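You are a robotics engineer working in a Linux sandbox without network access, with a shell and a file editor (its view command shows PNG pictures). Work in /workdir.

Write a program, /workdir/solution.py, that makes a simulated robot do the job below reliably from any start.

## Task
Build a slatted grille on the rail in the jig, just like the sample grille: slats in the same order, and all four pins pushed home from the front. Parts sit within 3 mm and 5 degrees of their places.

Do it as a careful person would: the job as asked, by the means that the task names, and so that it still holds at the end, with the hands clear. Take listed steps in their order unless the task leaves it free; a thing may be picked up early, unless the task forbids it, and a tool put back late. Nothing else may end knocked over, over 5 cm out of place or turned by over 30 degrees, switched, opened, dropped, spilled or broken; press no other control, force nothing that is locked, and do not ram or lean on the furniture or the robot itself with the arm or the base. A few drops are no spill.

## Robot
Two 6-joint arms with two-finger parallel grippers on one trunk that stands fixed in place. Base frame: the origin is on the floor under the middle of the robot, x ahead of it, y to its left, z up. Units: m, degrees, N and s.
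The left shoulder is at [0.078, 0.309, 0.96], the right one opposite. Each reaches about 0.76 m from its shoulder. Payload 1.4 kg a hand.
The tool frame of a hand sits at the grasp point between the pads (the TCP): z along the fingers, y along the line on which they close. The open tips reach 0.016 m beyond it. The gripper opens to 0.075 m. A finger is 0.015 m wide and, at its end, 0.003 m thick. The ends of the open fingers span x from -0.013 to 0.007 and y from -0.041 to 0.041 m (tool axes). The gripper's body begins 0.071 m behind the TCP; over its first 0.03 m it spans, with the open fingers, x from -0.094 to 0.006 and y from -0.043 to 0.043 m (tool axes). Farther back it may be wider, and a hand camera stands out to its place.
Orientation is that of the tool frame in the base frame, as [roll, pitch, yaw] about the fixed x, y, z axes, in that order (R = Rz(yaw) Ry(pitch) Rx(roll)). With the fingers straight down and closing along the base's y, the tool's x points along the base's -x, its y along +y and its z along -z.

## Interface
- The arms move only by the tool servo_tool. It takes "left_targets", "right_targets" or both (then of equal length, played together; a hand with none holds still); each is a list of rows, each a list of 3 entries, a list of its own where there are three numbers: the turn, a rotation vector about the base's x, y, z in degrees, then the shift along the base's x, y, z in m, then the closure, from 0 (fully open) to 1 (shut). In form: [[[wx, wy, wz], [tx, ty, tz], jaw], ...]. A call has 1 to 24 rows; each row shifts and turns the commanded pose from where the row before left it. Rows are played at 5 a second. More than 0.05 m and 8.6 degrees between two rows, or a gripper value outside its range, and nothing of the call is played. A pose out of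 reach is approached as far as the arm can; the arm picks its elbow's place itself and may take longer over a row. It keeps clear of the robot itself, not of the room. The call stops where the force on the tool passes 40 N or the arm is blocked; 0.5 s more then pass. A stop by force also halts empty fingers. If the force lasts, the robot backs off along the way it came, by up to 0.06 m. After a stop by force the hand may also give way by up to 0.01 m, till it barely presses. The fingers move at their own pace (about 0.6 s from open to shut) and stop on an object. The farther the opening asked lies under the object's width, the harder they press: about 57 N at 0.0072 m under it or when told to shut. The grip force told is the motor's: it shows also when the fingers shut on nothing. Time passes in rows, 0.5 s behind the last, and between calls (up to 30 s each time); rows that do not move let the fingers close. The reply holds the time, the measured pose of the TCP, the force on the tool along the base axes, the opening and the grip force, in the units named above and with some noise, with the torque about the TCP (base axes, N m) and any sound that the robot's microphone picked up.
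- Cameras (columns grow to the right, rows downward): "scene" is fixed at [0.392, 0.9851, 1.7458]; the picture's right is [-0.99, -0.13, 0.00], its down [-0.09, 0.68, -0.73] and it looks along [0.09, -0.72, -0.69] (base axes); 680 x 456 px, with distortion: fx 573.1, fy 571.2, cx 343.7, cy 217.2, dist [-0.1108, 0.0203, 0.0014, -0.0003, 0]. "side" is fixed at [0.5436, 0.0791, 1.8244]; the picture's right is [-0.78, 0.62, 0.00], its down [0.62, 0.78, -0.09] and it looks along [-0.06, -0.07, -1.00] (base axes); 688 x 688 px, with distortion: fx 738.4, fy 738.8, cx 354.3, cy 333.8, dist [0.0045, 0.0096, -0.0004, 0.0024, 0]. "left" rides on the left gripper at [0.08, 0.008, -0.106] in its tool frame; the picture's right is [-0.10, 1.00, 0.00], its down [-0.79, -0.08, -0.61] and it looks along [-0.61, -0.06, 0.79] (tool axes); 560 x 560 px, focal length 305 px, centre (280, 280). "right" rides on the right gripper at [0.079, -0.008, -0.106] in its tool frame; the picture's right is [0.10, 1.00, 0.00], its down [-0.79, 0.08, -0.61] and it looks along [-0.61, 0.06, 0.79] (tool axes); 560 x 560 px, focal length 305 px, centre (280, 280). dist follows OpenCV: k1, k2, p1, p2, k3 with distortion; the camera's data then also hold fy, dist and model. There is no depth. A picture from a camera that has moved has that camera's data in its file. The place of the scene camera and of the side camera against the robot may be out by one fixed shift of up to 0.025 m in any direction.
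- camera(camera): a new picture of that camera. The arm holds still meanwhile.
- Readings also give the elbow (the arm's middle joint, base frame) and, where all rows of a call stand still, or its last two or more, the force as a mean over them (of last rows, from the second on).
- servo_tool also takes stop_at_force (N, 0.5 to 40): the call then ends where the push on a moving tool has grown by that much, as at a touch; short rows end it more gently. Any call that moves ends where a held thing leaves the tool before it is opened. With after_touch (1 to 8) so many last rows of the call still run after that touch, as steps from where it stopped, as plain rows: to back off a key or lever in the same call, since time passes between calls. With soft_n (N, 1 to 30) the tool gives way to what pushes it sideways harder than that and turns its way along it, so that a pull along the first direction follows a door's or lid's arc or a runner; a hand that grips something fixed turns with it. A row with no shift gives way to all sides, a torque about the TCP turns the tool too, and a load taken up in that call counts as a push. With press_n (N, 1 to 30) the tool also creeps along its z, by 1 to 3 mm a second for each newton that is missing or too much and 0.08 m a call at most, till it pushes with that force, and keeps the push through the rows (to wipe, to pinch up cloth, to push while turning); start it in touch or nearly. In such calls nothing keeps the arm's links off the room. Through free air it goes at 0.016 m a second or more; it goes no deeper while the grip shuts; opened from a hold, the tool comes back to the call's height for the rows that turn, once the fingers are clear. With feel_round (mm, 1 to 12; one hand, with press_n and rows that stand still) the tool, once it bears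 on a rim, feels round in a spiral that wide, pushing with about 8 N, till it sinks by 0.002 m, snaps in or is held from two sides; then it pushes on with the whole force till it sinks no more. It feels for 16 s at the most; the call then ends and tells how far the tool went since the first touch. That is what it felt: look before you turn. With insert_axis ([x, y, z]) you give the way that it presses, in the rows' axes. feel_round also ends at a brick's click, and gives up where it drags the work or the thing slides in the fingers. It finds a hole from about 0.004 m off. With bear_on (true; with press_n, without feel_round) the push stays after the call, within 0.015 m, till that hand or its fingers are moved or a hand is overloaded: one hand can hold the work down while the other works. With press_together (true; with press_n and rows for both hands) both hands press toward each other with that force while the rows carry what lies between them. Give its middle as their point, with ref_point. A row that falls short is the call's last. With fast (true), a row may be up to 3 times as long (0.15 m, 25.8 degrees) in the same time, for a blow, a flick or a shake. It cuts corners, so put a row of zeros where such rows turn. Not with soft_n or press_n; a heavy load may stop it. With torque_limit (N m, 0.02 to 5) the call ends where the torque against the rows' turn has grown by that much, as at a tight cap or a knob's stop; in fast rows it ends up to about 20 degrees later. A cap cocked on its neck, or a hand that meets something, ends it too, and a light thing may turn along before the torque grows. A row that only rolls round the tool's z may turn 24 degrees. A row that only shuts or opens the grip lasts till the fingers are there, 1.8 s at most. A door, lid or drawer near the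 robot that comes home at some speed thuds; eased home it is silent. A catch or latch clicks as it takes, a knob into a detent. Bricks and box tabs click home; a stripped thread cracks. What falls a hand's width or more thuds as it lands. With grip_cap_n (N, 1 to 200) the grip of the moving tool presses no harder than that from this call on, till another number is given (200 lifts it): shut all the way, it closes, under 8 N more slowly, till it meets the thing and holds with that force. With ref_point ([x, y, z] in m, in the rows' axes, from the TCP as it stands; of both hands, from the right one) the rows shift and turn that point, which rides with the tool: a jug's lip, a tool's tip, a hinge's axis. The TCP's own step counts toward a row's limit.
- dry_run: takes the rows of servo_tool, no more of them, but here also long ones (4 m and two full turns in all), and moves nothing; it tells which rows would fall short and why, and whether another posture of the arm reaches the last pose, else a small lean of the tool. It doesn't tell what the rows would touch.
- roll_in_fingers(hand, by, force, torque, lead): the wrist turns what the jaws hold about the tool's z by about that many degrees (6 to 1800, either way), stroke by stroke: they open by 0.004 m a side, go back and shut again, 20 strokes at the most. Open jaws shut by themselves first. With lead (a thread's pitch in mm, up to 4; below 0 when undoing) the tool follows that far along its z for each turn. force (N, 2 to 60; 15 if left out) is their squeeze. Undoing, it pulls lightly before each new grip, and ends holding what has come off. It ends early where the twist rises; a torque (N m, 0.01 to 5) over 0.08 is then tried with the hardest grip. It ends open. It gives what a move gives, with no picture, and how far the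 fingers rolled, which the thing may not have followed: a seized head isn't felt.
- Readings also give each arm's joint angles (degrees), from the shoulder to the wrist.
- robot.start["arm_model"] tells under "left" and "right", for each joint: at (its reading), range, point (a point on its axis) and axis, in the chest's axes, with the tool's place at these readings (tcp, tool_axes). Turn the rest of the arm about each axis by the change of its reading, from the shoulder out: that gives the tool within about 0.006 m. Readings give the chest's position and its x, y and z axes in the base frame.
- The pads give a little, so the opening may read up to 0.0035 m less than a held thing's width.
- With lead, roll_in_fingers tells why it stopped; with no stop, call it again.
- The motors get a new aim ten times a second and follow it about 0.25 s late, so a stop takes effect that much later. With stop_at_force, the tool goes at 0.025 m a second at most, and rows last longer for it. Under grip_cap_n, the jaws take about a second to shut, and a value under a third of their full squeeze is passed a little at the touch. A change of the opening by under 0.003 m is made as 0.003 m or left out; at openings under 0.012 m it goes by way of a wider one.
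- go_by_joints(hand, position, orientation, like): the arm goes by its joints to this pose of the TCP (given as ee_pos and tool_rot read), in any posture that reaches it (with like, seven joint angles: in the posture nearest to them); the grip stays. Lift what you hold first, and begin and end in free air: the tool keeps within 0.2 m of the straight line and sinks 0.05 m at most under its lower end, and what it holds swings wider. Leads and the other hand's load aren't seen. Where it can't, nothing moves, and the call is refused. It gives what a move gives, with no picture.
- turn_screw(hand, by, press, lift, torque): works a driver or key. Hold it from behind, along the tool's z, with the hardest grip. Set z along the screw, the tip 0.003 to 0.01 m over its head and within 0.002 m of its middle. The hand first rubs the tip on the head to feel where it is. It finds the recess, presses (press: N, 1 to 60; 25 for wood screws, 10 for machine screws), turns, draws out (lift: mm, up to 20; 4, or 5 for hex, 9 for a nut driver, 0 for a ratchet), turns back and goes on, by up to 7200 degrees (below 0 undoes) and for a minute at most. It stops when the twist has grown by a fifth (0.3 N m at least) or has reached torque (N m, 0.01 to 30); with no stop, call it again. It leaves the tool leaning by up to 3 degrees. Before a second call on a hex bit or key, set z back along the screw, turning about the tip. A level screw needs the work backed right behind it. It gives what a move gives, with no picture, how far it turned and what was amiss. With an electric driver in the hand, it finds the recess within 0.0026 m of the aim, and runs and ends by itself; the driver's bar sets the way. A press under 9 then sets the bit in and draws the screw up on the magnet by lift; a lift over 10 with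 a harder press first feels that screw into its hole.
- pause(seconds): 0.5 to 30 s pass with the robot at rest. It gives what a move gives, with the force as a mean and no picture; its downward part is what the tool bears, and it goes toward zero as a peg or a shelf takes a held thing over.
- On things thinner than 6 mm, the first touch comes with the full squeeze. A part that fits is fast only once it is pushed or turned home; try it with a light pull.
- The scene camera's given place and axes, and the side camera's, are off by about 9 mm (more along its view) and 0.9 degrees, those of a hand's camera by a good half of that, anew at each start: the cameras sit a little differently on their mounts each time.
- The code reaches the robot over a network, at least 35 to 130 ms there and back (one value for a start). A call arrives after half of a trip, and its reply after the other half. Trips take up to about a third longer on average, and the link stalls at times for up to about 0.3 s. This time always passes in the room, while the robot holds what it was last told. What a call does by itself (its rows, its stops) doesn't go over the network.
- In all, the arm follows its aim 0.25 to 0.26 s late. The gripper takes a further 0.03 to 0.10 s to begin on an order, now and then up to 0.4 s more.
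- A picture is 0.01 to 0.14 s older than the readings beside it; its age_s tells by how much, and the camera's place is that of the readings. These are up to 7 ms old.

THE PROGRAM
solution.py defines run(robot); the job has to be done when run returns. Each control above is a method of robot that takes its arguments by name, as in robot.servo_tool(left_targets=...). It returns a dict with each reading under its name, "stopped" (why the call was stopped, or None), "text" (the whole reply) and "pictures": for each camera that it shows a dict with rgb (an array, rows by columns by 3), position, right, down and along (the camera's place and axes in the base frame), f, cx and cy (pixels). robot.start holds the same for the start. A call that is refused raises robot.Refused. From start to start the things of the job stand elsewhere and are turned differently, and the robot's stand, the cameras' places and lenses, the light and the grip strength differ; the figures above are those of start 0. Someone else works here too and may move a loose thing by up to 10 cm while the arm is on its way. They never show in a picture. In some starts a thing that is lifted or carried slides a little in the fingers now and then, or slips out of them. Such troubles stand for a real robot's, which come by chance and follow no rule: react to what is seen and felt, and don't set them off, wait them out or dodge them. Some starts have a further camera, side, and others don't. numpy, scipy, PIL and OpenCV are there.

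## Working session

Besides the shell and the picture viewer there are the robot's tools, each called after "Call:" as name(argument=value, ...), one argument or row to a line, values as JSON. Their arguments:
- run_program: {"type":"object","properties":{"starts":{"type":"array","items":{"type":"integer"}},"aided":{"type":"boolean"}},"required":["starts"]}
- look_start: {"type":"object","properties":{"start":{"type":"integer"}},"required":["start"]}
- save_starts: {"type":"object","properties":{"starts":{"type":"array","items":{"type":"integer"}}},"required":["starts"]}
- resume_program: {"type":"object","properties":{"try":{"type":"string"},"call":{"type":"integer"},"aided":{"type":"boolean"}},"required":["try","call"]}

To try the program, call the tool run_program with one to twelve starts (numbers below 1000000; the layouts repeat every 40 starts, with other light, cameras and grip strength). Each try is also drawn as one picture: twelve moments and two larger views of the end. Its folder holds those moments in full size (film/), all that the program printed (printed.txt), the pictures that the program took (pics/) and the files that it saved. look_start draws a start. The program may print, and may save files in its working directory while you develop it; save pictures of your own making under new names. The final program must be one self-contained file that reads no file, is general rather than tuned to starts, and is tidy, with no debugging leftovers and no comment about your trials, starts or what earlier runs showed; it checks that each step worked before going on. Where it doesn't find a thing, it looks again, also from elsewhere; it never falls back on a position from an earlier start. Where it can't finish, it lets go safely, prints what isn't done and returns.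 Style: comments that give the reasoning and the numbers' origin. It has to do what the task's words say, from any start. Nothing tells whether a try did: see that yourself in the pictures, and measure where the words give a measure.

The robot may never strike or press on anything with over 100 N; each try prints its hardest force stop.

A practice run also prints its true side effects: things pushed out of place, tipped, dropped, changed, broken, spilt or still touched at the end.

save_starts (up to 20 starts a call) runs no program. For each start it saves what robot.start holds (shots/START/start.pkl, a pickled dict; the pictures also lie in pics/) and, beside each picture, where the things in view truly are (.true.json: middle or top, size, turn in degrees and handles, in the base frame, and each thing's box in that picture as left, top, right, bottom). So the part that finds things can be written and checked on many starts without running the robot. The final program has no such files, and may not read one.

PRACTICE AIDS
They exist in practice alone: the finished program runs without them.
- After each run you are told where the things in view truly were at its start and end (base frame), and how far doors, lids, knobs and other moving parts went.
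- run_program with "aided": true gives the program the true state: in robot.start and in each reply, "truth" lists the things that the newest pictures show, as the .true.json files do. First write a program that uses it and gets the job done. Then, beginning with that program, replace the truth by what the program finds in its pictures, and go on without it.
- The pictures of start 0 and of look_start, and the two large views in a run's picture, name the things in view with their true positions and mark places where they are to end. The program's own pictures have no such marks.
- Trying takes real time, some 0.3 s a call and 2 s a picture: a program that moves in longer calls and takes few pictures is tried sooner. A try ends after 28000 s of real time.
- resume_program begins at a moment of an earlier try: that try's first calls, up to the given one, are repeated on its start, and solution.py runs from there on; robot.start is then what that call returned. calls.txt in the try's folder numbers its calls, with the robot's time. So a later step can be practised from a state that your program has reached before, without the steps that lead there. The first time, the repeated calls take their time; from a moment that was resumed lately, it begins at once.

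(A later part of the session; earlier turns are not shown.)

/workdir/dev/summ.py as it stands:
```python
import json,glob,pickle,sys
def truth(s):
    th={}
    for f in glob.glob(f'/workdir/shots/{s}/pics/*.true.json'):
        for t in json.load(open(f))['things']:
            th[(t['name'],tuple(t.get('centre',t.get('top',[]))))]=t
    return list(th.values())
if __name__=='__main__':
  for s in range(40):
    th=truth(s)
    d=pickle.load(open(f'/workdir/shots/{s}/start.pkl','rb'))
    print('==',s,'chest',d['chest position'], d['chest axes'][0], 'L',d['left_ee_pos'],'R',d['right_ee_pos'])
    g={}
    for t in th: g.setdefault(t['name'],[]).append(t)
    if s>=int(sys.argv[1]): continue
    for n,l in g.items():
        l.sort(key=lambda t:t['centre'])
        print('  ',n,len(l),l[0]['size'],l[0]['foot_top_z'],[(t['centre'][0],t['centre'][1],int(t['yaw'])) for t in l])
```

```bash
cd /workdir && cat src/70_cell.py && cat dev/lib.py dev/dry.py
```

```text
# ----------------------------------------------------------------------------
# The robot at its bench: moving and looking
# ----------------------------------------------------------------------------

class Trouble(Exception):
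    """A step didn't work as it should have."""


class Stuck(Trouble):
    """A trouble that trying again won't mend."""


class Cell:
    """The two arms and what they know of the things on the bench."""

    ROWS = 24                # a call's limit
    ROW = (0.04, 8 * DEG)    # a little under a row's limits
    SHAKE = np.array([1, 1, -1, 1, -1, 1])  # the joints' shares in a shake
    AJAR = 6 * MM            # nearly shut, the fingers hide least
    EMPTY = 2.5 * MM         # a slat, the thinnest part, reads about 5 mm
    ROOM = 7 * DEG           # kept from the joints' ends, for corrections

    def __init__(self, robot):
        self.robot, self.belief = robot, Belief()
        self.random = np.random.default_rng(0)
        self.arms = [Arm(name, robot.start, self.belief) for name in ("left", "right")]
        self.fixtures = [Body(kind, self.belief) for kind in (JIG, SAMPLE, RACK, RACK, BLOCK)]
        self.jig, self.sample, *self.racks, self.block = self.fixtures
        slats = [SLATS[material] for material, count in SLAT_COUNT.items() for _ in range(count)]
        self.parts = [Body(kind, self.belief) for kind in [STILE, STILE, RAIL] + slats + [PIN] * 4]
        # The plate that carries the arms, and until the bench is surveyed, all that may stand on it.
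        self.plate = Shape().bulk((-300, 130), 520, (0, 880), ROBOT).done()
        self.unknown = Shape().bulk((420, 1200), 900, (0, 1050), ANY).bulk((0, 420), 900, (0, 950), ANY).done()
        self.front = 0.0

    def other(self, arm):
        return self.arms[arm is self.arms[0]]

    def bodies(self):
        return [body for body in self.fixtures + self.parts if body.known]

    def space(self, arm, alone=False, without=()):
        """What the arm must not touch; alone leaves out the other arm and what that holds."""
        other = self.other(arm)
        scene = [(body.shape, body.place()) for body in self.bodies()
                 if body is not arm.held and body not in without and not (alone and body is other.held)]
        scene += [(self.plate, np.eye(4)), (self.unknown, np.eye(4))]
        return Space(scene + ([] if alone else other.shapes(other.q, other.width)))

    # --- moving

    def lose(self, part):
        for arm in self.arms:
            if arm.held is part:
                arm.held = None
        part.put(part.place(), doubt(0, 0)).known = part.built = False
        raise Trouble(f"the {part.kind.name} is not where it was")

    def play(self, arm, postures):
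        """Plays one row for each posture. Tells whether all were played without a stop."""
        commands = [arm.command]
        for q in np.clip(postures, arm.low + DEG, arm.high - DEG):
            twist = twist_between(commands[-1], arm.as_read(q)).reshape(2, 3)
            count = int((np.linalg.norm(twist, axis=1) / self.ROW).max() / 1.05) + 1
            commands += list(between(commands[-1], arm.as_read(q), np.arange(1, count + 1) / count))
        rows = [[(rotvec(b[:3, :3] @ a[:3, :3].T) / DEG).tolist(), (b - a)[:3, 3].tolist(),
                 1 - float(arm.opening / FULL_OPENING)] for a, b in zip(commands, commands[1:])]
        for first in range(0, len(rows), self.ROWS):
            reply = self.robot.servo_tool(**{arm.name + "_targets": rows[first:first + self.ROWS]})
            arm.command = commands[min(first + self.ROWS, len(rows))]
            for each in self.arms:
                each.take(reply)
            log_move(reply, arm, len(rows[first:first + self.ROWS]))  #DBG
            if reply["stopped"]:
                arm.command = arm.read_pose(reply)  # a stop sets the command to the reading
                arm.droop = arm.lean = np.zeros(6)
            for each in self.arms:
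                if each.held and each.width < self.EMPTY:
                    self.lose(each.held)
            if reply["stopped"]:
                return False
        return True

    def paced(self, arm, path, pace=1.0):
        """Postures along a path, from the commanded one on, each a row's length from the last."""
        path = [arm.angles(arm.command), *path]
        fine = np.vstack([np.linspace(a, b, int(stride(a, b) / (5 * MM)) + 2) for a, b in zip(path, path[1:])])
        tools = [arm.as_read(q) for q in fine]
        steps = np.array([twist_between(a, b) for a, b in zip(tools, tools[1:])]).reshape(-1, 2, 3)
        rows = np.r_[0, np.cumsum((np.linalg.norm(steps, axis=2) / self.ROW).max(1))] / pace
        # Shorter rows at both ends, so that the arm starts and stops gently.
        speeds = np.r_[0.5, np.ones(max(0, math.ceil(rows[-1] - 1.25))), 0.5, 0.25]
        marks = np.cumsum(speeds) / speeds.sum() * rows[-1]
        return list(np.transpose([np.interp(marks, rows, angles) for angles in fine.T]))

    def travel(self, arm, goal, ask=True):
        """Takes the arm to a posture, round all that is known; the other arm may be asked to make way."""
        ask = ask and not self.other(arm).held
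        for attempt in range(1 + ask):
            space = self.space(arm)
            free = arm.clearance(space, goal, 3 * MM) > min(
                2 * MM, arm.clearance(self.space(arm, alone=True), goal, 3 * MM) - MM)
            path = Route(arm, space, arm.q, goal, self.front, self.random).find() if free else None
            if path:
                arm.droop = arm.lean = np.zeros(6)
                played, read = self.play(arm, self.paced(arm, path[1:])), arm.as_read(arm.q)
                if not played or apart(read, arm.command) > 0.025:
                    arm.command = read
                    raise Trouble(f"the {arm.name} arm was stopped on its way")
                # Rows are relative, so one that falls short shifts all later commands; an empty
                # hand at rest shows by how much.
                arm.command = between(arm.command, read, [0 if arm.held else 0.3])[0]
                return
            if attempt < ask:
                self.park(self.other(arm))
        checkpoint(self, ("noway", arm.name, goal.round(4).tolist()))  #DBG
        raise Trouble(f"no free way for the {arm.name} arm")

    def park(self, arm):
        if stride(arm.q, arm.parked) > 0.03:
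            self.travel(arm, arm.parked, ask=False)

    def make_way(self, arm, postures, width=None):
        """Parks the other arm if it is near any of these postures."""
        other = self.other(arm)
        space = Space(other.shapes(other.q, other.width))
        if any(space.clearance(arm.shapes(q, FULL_OPENING), 0.03, bench=0) < 0.03 for q in postures):
            self.park(other)

    def slide(self, arm, tools, shake=0.0, leans=None):
        """Plays true poses of the tool, one a row, each with a lean; without, the last lean fades.
        A joint sticks until its command is some 0.3 degrees off; shaking the commands (degrees,
        for each row) lets it creep to their mean."""
        postures, rows = arm.solve(np.array(tools)), np.arange(len(tools))
        if arm.room(postures).min() < DEG:
            raise Trouble(f"out of the {arm.name} arm's reach")
        swing = np.multiply(shake, DEG) * (-1) ** rows
        swing[-1] = 0
        if leans is None:
            leans = np.outer(ramp(rows + 1, min(len(rows), 6), 0), arm.lean)
        arm.lean = leans[-1]
        return self.play(arm, postures - arm.droop + leans + np.outer(swing, self.SHAKE))

    def glide(self, arm, tool, step=8 * MM, shake=0.0):
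        """Takes the tool straight to a pose, by a step a row."""
        start = arm.aim()
        count = math.ceil(apart(start, tool) / step + 0.01)
        return self.slide(arm, between(start, tool, np.arange(1, count + 1) / count), shake)

    def settle(self, arm, tool, shake=0.8):
        """Glides to a pose and stays there while a shake dies away. The droop that shows then is
        taken up in another round."""
        for _ in range(3):
            start = arm.aim()
            count = math.ceil(apart(start, tool) / (6 * MM) + 0.01)
            tools = between(start, tool, np.minimum(np.arange(1, count + 9) / count, 1))
            self.slide(arm, tools, np.r_[np.zeros(count), np.linspace(shake, 0.1, 8)])
            log("  settle", (arm.place() - tool)[:3, 3].round(4) / MM)  #DBG
            off = apart(arm.place(), tool)
            if off < 2 * MM:
                break
            arm.droop = arm.droop + min(0.8, 6 * MM / off) * (arm.q - arm.solve(tool))

    def reach(self, arm, tool):
        """Puts the open hand round a part."""
        start = arm.aim()
        self.settle(arm, tool, 0.55)
        if norm((arm.place() - tool)[:3, 3]) > 5 * MM:
            self.glide(arm, start)
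            raise Trouble(f"the {arm.name} hand met something")

    def grip(self, arm, opening):
        arm.opening = min(opening, FULL_OPENING)
        self.play(arm, [arm.angles(arm.command)])

    # --- looking

    def shoot(self, arm):
        data = self.robot.camera(camera=arm.name)["pictures"][arm.name]
        arm.moved_to(camera_pose(data) @ inv(arm.mount))
        shot, other = Shot(data, arm), self.other(arm)
        back = inv(shot.place())
        robot = arm.shapes(arm.q, arm.width)[:3] + other.shapes(other.q, other.width)
        shot.robot = [(shape, back @ T) for shape, T in robot]
        shot.raw = data["rgb"]  #DBG
        return self.freeze(shot)

    def freeze(self, shot, without=()):
        """Fixes the shot's camera, and lets all that is known hide what is looked for in it."""
        shot.frozen = shot.place()
        shot.scenery = shot.robot
        shot.scenery = shot.scene([body for body in self.bodies() if body not in without])
        return shot

    def learn(self, shot, guesses=()):
        """Updates the belief from a new shot. Things that aren't where they should be are left
        out, and shot.agreement tells which those are."""
        shot.frozen, shot.agreement, shot.seen = None, {}, {}
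        things, amiss = [Finger(shot.arm, side) for side in (1, -1)] + self.bodies(), []
        if not shot.arm.sighted:
            self.sight_fingers(shot, things[:2])
        guesses = self.get_bearings(shot, things, dict(guesses))
        while things:
            shot.scenery = shot.robot[2:]
            shot.scenery = shot.scene(amiss)
            fit = Fit(self.belief, [shot], things, {key: guesses[key] for key in guesses if key in things})
            shot.agreement.update(fit.agreement)
            shot.seen.update(fit.seen)
            wrong = [thing for thing in things if fit.seen[thing] > 0 and fit.agreement[thing] < 0.4]
            if not wrong:
                fit.keep()
                break
            fit.undo()
            amiss += wrong
            things = [thing for thing in things if thing not in wrong]
        for body in self.bodies():
            body.agreement += (shot.seen[body] > 3) * (shot.agreement[body] - body.agreement) / 2
        log_shot(self, shot, fit)  #DBG
        return self.freeze(shot)

    def sight_fingers(self, shot, fingers):
        """A camera may sit a centimetre off its place, too far for one fit; so several start
        from places round it."""
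        arm, usual = shot.arm, shot.arm.state
        shot.scenery = []

        def agreement(shift):
            arm.state = usual.copy()
            arm.state[Arm.MOUNT, :3] += np.multiply(shift, MM)
            fit = Fit(self.belief, [shot], fingers)
            fit.undo()
            return min(fit.agreement.values()) - 0.003 * norm(shift)

        arm.sighted = agreement(max(itertools.product((0, -6, 6), (0, -6, 6), (0, -9, 9)), key=agreement)) > 0.8
        if not arm.sighted:
            arm.state = usual

    def get_bearings(self, shot, things, guesses):
        """In a posture unlike the earlier ones, the arm may be too far out for a fit, and farther
        than the belief allows. Then errors are drawn from a widened belief, and fits start from those
        that suit the fixtures' outlines best. Gives the guesses that the best fit started from."""
        def agreement(start):
            fit = Fit(self.belief, [shot], things, start)
            fit.undo()
            return fit.overall(things[2:])

        shot.scenery, cov = shot.robot[2:], self.belief.cov.copy()
        plain, starts = agreement(guesses), [guesses]
        if plain > 0.88:
            return guesses
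        self.belief.loosen(shot.arm.index[Arm.WANDER], np.diag(Arm.SURPRISE ** 2))
        marks = [body for body in self.fixtures if body.known and body not in guesses]
        if marks and plain < 0.8:
            errors = self.random.multivariate_normal(np.zeros(len(cov)), 1.5 * self.belief.cov, 3000)
            tries = {}
            for body, link, (_, T) in zip(marks, shot.links(marks, len(cov)), shot.scene(marks)):
                tries[body] = poses(-errors @ link[:3].T, -errors @ link[3:].T) @ T
            scan = Scan([shot])
            scores = sum(scan.outlined(body.kind.rough, shot.place() @ tries[body], 8 * MM) for body in marks)
            starts += [{body: tries[body][i] for body in marks} | guesses for i in np.argsort(-scores)[:4]]
        scores = [agreement(start) for start in starts]
        if max(scores) > plain + 0.04:
            log("  SURPRISE", round(plain, 2), np.round(scores, 2))  #DBG
            return starts[np.argmax(scores)]
        self.belief.cov = cov
        return guesses

    def look(self, arm):
        return self.learn(self.shoot(arm))

    def viewpoints(self, arm, points, distance, toward, leeway):
        """Postures from which the camera has the points in its picture, with their costs: for
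        straying from the distance and from the direction toward the camera, and for the way there."""
        count = 30000
        turns = Rotation.random(count, self.random).as_rotvec()
        # The half of the picture that the fingers leave free, in focal lengths.
        aim = unit(np.c_[self.random.uniform((-0.55, -0.65), (0.55, 0.0), (count, 2)), np.ones(count)])
        far = self.random.uniform(0, 1, count) ** 2
        cameras = poses(points.mean(0), turns)
        sight = np.einsum("hij,hj->hi", cameras[:, :3, :3], aim)
        cameras[:, :3, 3] -= sight * (distance * (1 + far))[:, None]
        cost = (np.arccos(np.clip(-sight @ unit(toward), -1, 1)) / (leeway * DEG)) ** 2 + 4 * far
        cameras, cost = cameras[cost < 12], cost[cost < 12]
        q = arm.solve(cameras @ inv(arm.lens()))
        seen = carried(np.linalg.inv(cameras), points)
        good = (arm.room(q) > 1.5 * self.ROOM) & np.all(np.abs(seen[..., :2]) < 0.85 * seen[..., 2:], (1, 2))
        return zip((cost + 1.5 * stride(q, arm.q))[good], itertools.repeat(arm), q[good])

    def view(self, points, distance, toward=Z, leeway=30, arms=None, of=(), busy=()):
        """Brings a free hand's camera to where it has a clear view of the points, which belong
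        to the bodies named in of, and is clear of the other arm's busy postures. Gives that arm."""
        points = np.reshape(points, (-1, 3))
        arms = arms or [arm for arm in self.arms if not arm.held]
        options = [option for arm in arms for option in self.viewpoints(arm, points, distance, toward, leeway)]
        spaces = {arm: self.space(arm) for arm in arms}
        taken = Space([shape for q in busy for shape in self.other(arms[0]).shapes(q, FULL_OPENING)])
        scene = [(body.shape, body.place()) for body in self.bodies() if body not in of]
        best = (np.inf, None, None)
        for cost, arm, q in sorted(options, key=lambda option: option[0]):
            if cost < best[0] and arm.clearance(spaces[arm], q, Route.MARGIN) >= Route.MARGIN \
                    and taken.clearance(arm.shapes(q, self.AJAR), 0.04, bench=0) >= 0.04:
                other, back = self.other(arm), inv(arm.place(q) @ arm.lens())
                shapes = scene + arm.shapes(q, self.AJAR)[:3] + other.shapes(other.q, other.width)
                seen = at(back, points)
                depth = cast(Pinhole(), [(shape, back @ T) for shape, T in shapes], Pinhole().project(seen))[0]
                hidden = np.mean(depth < seen[:, 2] - 5 * MM)
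                best = min(best, (cost + 12 * hidden, arm, q), key=lambda option: option[0])
        _, arm, q = best
        if arm is None:
            raise Trouble("no place to look from")
        log("view", arm.name, "cost", round(best[0], 1))  #DBG
        arm.opening = self.AJAR
        self.travel(arm, q)
        return arm
import glob,types,numpy as np,cv2,pickle,os,sys
def source(): return ''.join(open(f).read() for f in sorted(glob.glob('/workdir/src/*.py')))+open('/workdir/dev/dbg.py').read()
_p=f'/tmp/sol_dev.py'; open(_p,'w').write(source())
S=types.ModuleType('S'); sys.modules['S']=S; exec(compile(source(),_p,'exec'),S.__dict__)
def tile(ims,cols,out='/workdir/dev/a.png'):
    ims=list(ims)
    while len(ims)%cols: ims.append(np.zeros_like(ims[0]))
    cv2.imwrite(out,np.vstack([np.hstack(ims[i:i+cols]) for i in range(0,len(ims),cols)]))
class Done(Exception): pass
class Replay:
    "hands out a run's pictures in order, whatever is asked"
    Refused=RuntimeError
    def __init__(s,run):
        s.dir='/workdir/runs/'+run; s.start,s.rec=pickle.load(open(s.dir+'/rec.pkl','rb')); s.i=0
        F=sorted((f for f in glob.glob(s.dir+'/pics/*.png') if '/000_' not in f),key=lambda f:int(os.path.basename(f).split('_')[0])); s.files=dict(zip([r[0] for r in s.rec if r[1]=='camera'][::-1],F[::-1]))
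        d='/tmp/rp/'+run; os.makedirs(d,exist_ok=True); os.chdir(d); S._LOG[0]=None
    def shots(s,c,first=0,last=10**9):
        for n,name,k,r in s.rec:
            if not first<n<=last: continue
            S.CALLS[0]=n
            if name=='camera':
                cam=k['camera']; s.now={'pictures':{cam:dict(r['pictures'][cam],rgb=cv2.imread(s.files[n])[:,:,::-1])}}
                yield c.shoot(c.arms[cam=='right'])
            else: c.take(r)
    def camera(s,camera): return s.now
def wire(shot,scene,sc=3,col=(0,255,0)):
    im=cv2.resize(np.ascontiguousarray(np.asarray(shot.raw,np.uint8)[:,:,::-1]),None,fx=sc,fy=sc,interpolation=cv2.INTER_CUBIC)
    im=(255*(im/255.)**.7).astype(np.uint8)
    for sh,T in scene:
        for so in sh.solids:
            p=S.at(T,so.probes); p=p[p[:,2]>.02]
            for u in shot.project(p): cv2.circle(im,tuple(int(k) for k in np.clip(((u+.5)*sc-.5)*16,-1e6,1e6)),20,col,-1,cv2.LINE_AA,4)
    return im
def crop(im,u,h):
    im=np.pad(im,((h,h),(h,h),(0,0))); x,y=np.clip(np.int_(u),0,im.shape[0]-2*h); return im[y:y+2*h,x:x+2*h][::-1,::-1]
class Again(Replay):
    "hands out all of a run's replies in order"
    def next(s):
        if s.i>=len(s.rec): raise Done
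        n,name,k,r=s.rec[s.i]; s.i+=1; S.CALLS[0]=n
        if name=='camera': cam=k['camera']; return {'pictures':{cam:dict(r['pictures'][cam],rgb=cv2.imread(s.files[n])[:,:,::-1])}}
        return r
    def camera(s,**k): return s.next()
    def servo_tool(s,**k): return s.next()
def at_cp(run,n):
    class B: Refused=RuntimeError
    os.chdir('/tmp'); return S.resume(S.Job,B(),run,n)
# plans the whole job on the true layouts with a perfect robot and no pictures
from lib import *
from S import *
import summ,time
class Bot:
    Refused=RuntimeError
    def __init__(s,n): s.start=pickle.load(open(f'/workdir/shots/{n}/start.pkl','rb'))
class Seen(dict):
    def __missing__(s,k): return 1.
class Dry(S.Job):
    rows=0
    def seek(s,part,touch,*a): s.lead(part,touch)
    def sink(s,part,place,*a): s.lead(part,place)
    def thread(s,part,touch,*a): s.lead(part,moved(touch,13*X))
    def shoot(s,arm): return arm
    def learn(s,arm): return s.look(arm)
    def confirm(s,*a): return 1.
    def find_again(s,part):
        part.known=True; log('FOUND')
    def play(s,arm,postures):
        if not arm.held: arm.width=arm.opening
        arm.q=np.array(postures[-1]); arm.command=arm.as_read(arm.q); s.rows+=len(postures)+4; return True
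    def look(s,arm): sh=types.SimpleNamespace(agreement=Seen(),seen=Seen(),arm=arm); s.rows+=10; return sh
    def clasp(s,arm,part):
        T=inv(arm.place())@part.place(); g=s.grip
        s.grip=lambda a,o:g(a,norm(girth(part.kind,inv(T)))-MM); r=super().clasp(arm,part); del s.grip; return r
def make(n):
    c=Dry(Bot(n)); th=summ.truth(n); b=min(t['centre'] for t in th if t['name']=='white slat'); o=np.array([b[0],b[1]+.27,.74]); d=doubt(0,0)
    for f,p in zip(c.fixtures,[(.19,0,0),(.39,.2,0),(.095,.27,0),(.095,-.27,0),(.265,.27,0)]): f.put(pose(o+p),d)
    c.sample.state=c.sample.state@spin(Z,-12)
    for r in c.racks: r.shape=BARE_RACK
    c.fence_in()
    for t in th:
        if 'stile' in t['name']: c.missing(STILE)[0].put(pose(t['centre'])@spin(Z,t['yaw'])@FLAT,d)
        if 'top' in t['name']: c.missing(RAIL)[0].put(pose(t['centre'])@spin(Z,t['yaw']+90),d)
    for p in c.missing(STILE): p.put(pose(o+(-.0,0,.009))@FLAT,d)
    for p in c.missing(RAIL): p.put(pose(o+(.3,-.2,.016)),d)
    for k,p in enumerate(c.parts[3:14]):
        r=c.racks[k>4]; p.put(r.place()@pose((SLOTS[k if k<5 else k-5]*MM,0,.008+p.kind.half[2])),d,r)
    for y,p in zip(SOCKETS,c.parts[14:]): p.put(c.block.place()@pose((0,y*MM,.021)),d,c.block)
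    return c
if __name__=='__main__':
  for n in map(int,sys.argv[1:]):
    os.makedirs(f'/tmp/dry/{n}',exist_ok=True); os.chdir(f'/tmp/dry/{n}'); S._LOG[0]=None; c=make(n); t=time.time(); end='ok'; S.checkpoint=lambda *a:0
    try: c.assemble([{'w':WHITE,'b':BEECH,'n':WALNUT}[k] for k in 'wbnbwbwbnbw']); c.clear_away()
    except Trouble as e: end=f'FAIL {e}'
    L=open('out.txt').read()
    print(n,c.jig.place()[:2,3],end,sum(p.built for p in c.parts),round(time.time()-t),'s',c.rows//5,'pass',L.count('PASS'),'drag',L.count('DRAG'),[l[12:150] for l in L.splitlines() if 'TROUBLE' in l][:3],flush=True)
```

```bash
cd /workdir && sed -n 1,125p src/40_vision.py; ls runs | tail -20; ./lg 030_start126 150 | tail -40
```

```text
# ----------------------------------------------------------------------------
# Pictures: where a shape's edges should be, and where the picture has them
# ----------------------------------------------------------------------------

def ramp(value, zero, one):
    return np.clip((value - zero) / (one - zero), 0, 1)


class Pinhole:
    f, centre = 1.0, np.zeros(2)

    def project(self, points):
        return points[..., :2] / np.maximum(points[..., 2:], 1e-4) * self.f + self.centre

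    def rays(self, pixels):
        return np.c_[(pixels - self.centre) / self.f, np.ones(len(pixels))]


class Picture(Pinhole):
    """A hand camera's picture, with how well each pixel suits each material."""

    def __init__(self, data):
        self.f = data["f"]
        self.centre = np.array([data["cx"], data["cy"]]) - 0.5  # pixel centres at whole numbers
        raw = np.asarray(data["rgb"], np.float32)
        self.size = np.array(raw.shape[1::-1])
        self.rgb = cv2.GaussianBlur(raw, (0, 0), 0.6)
        self.soft = cv2.GaussianBlur(raw, (0, 0), 1.0)
        self.suits = self.classify(self.soft)

    @staticmethod
    def classify(rgb):
        """Ratios of the channels hardly change with the light. In the plane of log(R/G) and
        log(G/B), beech and walnut lie at about 35 degrees and the fixtures' pine at 65."""
        light = rgb.max(-1)
        some = rgb[::6, ::6].reshape(-1, 3) + 4
        tint = some / some[:, 1:2]
        greys = tint[np.argsort(np.ptp(tint, axis=1))[:len(tint) // 2]]  # hand, bench and floor
        rgb = rgb / np.median(greys, 0)
        r, g, b = np.moveaxis(np.log(rgb + 4), -1, 0)
        hue = np.degrees(np.arctan2(g - b, r - g))
        chroma = np.hypot(g - b, r - g)
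        # Bright faces go pale, and at last white.
        wood = np.max([ramp(chroma, 0.18, 0.33), ramp(rgb[..., 0] - rgb[..., 2], 22, 42),
                       ramp(light, 225, 250) * ramp(r - b, 0.02, 0.1)], 0)
        red = wood * ramp(hue, 0, 15) * ramp(hue, 56, 46)
        around = cv2.medianBlur(light.astype(np.uint8), 51) + 1.0
        suits = np.ones((8,) + hue.shape, np.float32)
        suits[BEECH] = np.maximum(red, wood * ramp(light, 245, 254)) * ramp(light, 25, 60)
        suits[PINE] = wood * ramp(hue, 44, 54) * ramp(hue, 105, 90)
        suits[WHITE] = ramp(chroma, 0.3, 0.17) * ramp(rgb[..., 0] - rgb[..., 2], 42, 22) \
            * (ramp(light, 45, 90) + ramp(light / around, 1.05, 1.35)) / 2
        suits[WALNUT] = ramp(r - b, 0.08, 0.3) * ramp(hue, 60, 48) * ramp(light, 240, 170)
        suits[BLUE] = ramp(b - r, 0.0, 0.25)
        suits[ROBOT] = ramp(chroma, 0.45, 0.25)
        return suits

    def holds(self, pixels, margin=0):
        return np.all((pixels >= margin) & (pixels <= self.size - 1 - margin), axis=-1)

    def suit(self, material, pixels):
        u, v = np.moveaxis(np.clip(np.rint(pixels), 0, self.size - 1).astype(int), -1, 0)
        return self.suits[material, v, u]


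def cast(picture, scene, pixels):
    """Depth, material, face normal and number of the nearest shape behind each pixel.
    The scene is a list of (shape, pose in the camera's frame)."""
    rays = picture.rays(pixels)
    depth = np.full(len(rays), np.inf)
    material, owner = np.zeros(len(rays), int), np.full(len(rays), -1)
    normal = np.zeros((len(rays), 3))
    u, v = pixels.T

    def within(points, among):
        if points[:, 2].max() < 0.01:
            return among[:0]
        if points[:, 2].min() < 0.01:
            return among
        seen = picture.project(points)
        (u0, v0), (u1, v1) = seen.min(0), seen.max(0)
        return among[(u[among] >= u0) & (u[among] <= u1) & (v[among] >= v0) & (v[among] <= v1)]

    for number, (shape, T) in enumerate(scene):
        near = within(at(T, shape.corners), np.arange(len(rays)))
        for solid in shape.solids if len(near) else ():
            i = within(at(T, solid.corners), near)
            if not len(i):
                continue
            faces = solid.planes[:, :3] @ T[:3, :3].T
            slope = rays[i] @ faces.T
            reach = (faces @ T[:3, 3] - solid.planes[:, 3]) / np.where(slope == 0, 1e-12, slope)
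            enter = np.where(slope < 0, reach, -np.inf)
            face, first = enter.argmax(1), enter.max(1)
            hit = (first < np.where(slope >= 0, reach, np.inf).min(1)) & (first > 0) & (first < depth[i])
            i = i[hit]
            depth[i], normal[i] = first[hit], faces[face[hit]]
            material[i], owner[i] = solid.material, number
    return depth, material, normal, owner


class Edges:
    """Samples along those edges of a scene that the camera should see."""

    SPACING = 4.0  # px between samples, about the width of the strip that each one averages
    PEAKS = 4      # colour steps kept for each sample

    def __init__(self, picture, scene, wanted):
        self.picture = picture
        parts = [self.sample(number, *scene[number]) for number in wanted]
        (self.owner, self.index, self.line, self.local, place, self.pixel, self.across, lines,
         inward, outline) = map(np.concatenate, zip(*parts))
        own, inner = lines[:, 13].astype(int), lines[:, 14].astype(int)
        self.rounding = lines[:, 12] * picture.f / place[:, 2]
        offsets = (0, -1.5, 1.5, -4, 4)
        depth, stuff, normal, owner = (a.reshape((5, -1) + a.shape[1:]) for a in cast(
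            picture, scene, np.vstack([self.pixel + k * self.across for k in offsets])))
        open_view = depth[0] > place[:, 2] - 2 * MM
        beside_robot = ((stuff == ROBOT) & (depth < place[:, 2])).any(0) & (own != ROBOT)
        self.sides = stuff[1:3].T.copy()
        patch = inner >= 0
        self.sides[patch] = np.where(inward[:, None], np.c_[own, inner], np.c_[inner, own])[patch]
        self.crease = self.sides[:, 0] == self.sides[:, 1]
028_start97
029_start68
030_start120
030_start121
030_start122
030_start123
030_start125
030_start126
030_start127
030_start129
030_start133
030_start137
030_start142
030_start148
031_start126
031_start129
031_start137
032_start126
032_start129
032_start137
[258]   SEEN [ 0.4 -0.7 -8.1]
[261]   SINK 1 [[0.9, 0.4, 2.0], [0.9, 0.4, 1.5]]
[264] TROUBLE the beech slat came out with the hand persist>add>set_slat>leave
[272] PICK beech slat right 1.6 [-11.8   1.4  -0.   73.3  62.6  62.6] [ 42. -33.  57.  59.   4. -33.]
[285]   SURPRISE 0.68 [0.95 0.95 0.68 0.94 0.7 ]
[289]   PECK 0 [0. 0. 0.] [0. 0. 0.] [ -1.8  -3.4 -29.7]
[292]   SURPRISE 0.82 [0.86]
[292]   SEEN [  0.5  -2.4 -14.8]
[295]   PECK 0 [0. 0. 0.] [0. 0. 0.] [ -1.7  -0.8 -12.7]
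[298]   SURPRISE 0.69 [0.72 0.73 0.72 0.73 0.72]
[298]   SEEN [ -0.5  -1.3 -11.4]
[301]   SINK 1 [[-0.1, -0.6, -1.4], [-0.1, -0.6, -1.2]]
[306]   confirm beech slat 0.39 0.45 [ 3.6 -0.8  0.3  0.3  1.5  2.3]
[306]   PROUD beech slat 0.39 [[-1.0, 0.1, -1.1], [-0.1, 0.1, -1.7]]
[308]   confirm beech slat 0.46 0.45 [ 0. -0.  0. -0.  0.  0.]
[308]   PROUD beech slat 0.46 [[-0.0, 0.0, 1.8], [0.1, 0.0, 2.1]]
[311]   confirm beech slat 0.52 0.52 [-0.   0.   0.6  0.2  0.  -0.1]
[311]   PROUD beech slat 0.52 [[0.0, 0.0, 3.4], [0.4, 0.0, 3.8]]
[311] PUSH left 7.1 [ 0.5  -0.19 -0.84] [-28. -52.  73.  35.   4. -96.]
[319]   PUSHED [-3.7  1.  -9.3]
[323]   confirm beech slat 0.43 0.86 [ 1.8 -1.2 16.7  0.8  0.4  0.9]
[323]   PROUD beech slat 0.91 [[0.7, -1.4, 16.5], [2.5, -1.3, 14.9]]
[323] PUSH left 6.4 [ 0.63  0.05 -0.78] [-32. -57.  81.  31.  23.  68.]
[330]   PUSHED [-2.6  0.3 -4.4]
[334]   confirm beech slat 0.37 0.64 [ 3.8 -1.4 -3.8 -4.2 -0.4 -2.4]
[334]   PROUD beech slat 0.69 [[6.1, -0.9, -6.8], [1.4, -0.5, 1.3]]
[336]   confirm beech slat 0.46 0.54 [ -2.1   0.8 -17.9   0.8  -1.    1.2]
[336]   PROUD beech slat 0.46 [[-0.0, 0.0, 2.2], [0.2, 0.0, 2.5]]
[338]   confirm beech slat 0.55 0.53 [ 0.  -0.  -0.  -0.1 -0.   0. ]
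[338]   PROUD beech slat 0.55 [[-0.0, 0.0, 1.5], [0.1, 0.0, 1.6]]
[338] SET beech slat
[338] TROUBLE no way to pick up the walnut slat bring>fetch>take_up>draw_near
[338] TROUBLE no way to pick up the walnut slat bring>fetch>take_up>draw_near
[338] TROUBLE no way to pick up the walnut slat bring>fetch>take_up>draw_near
[338] TROUBLE no way to pick up the walnut slat bring>fetch>take_up>draw_near
[338] TROUBLE no way to pick up the walnut slat bring>fetch>take_up>draw_near
[338] TROUBLE no way to pick up the walnut slat bring>fetch>take_up>draw_near
[338] TROUBLE no way to pick up the walnut slat bring>fetch>take_up>draw_near
[338] TROUBLE no way to pick up the walnut slat bring>fetch>take_up>draw_near
[340] real 888 cpu 178 MB 280 began 01:14
```

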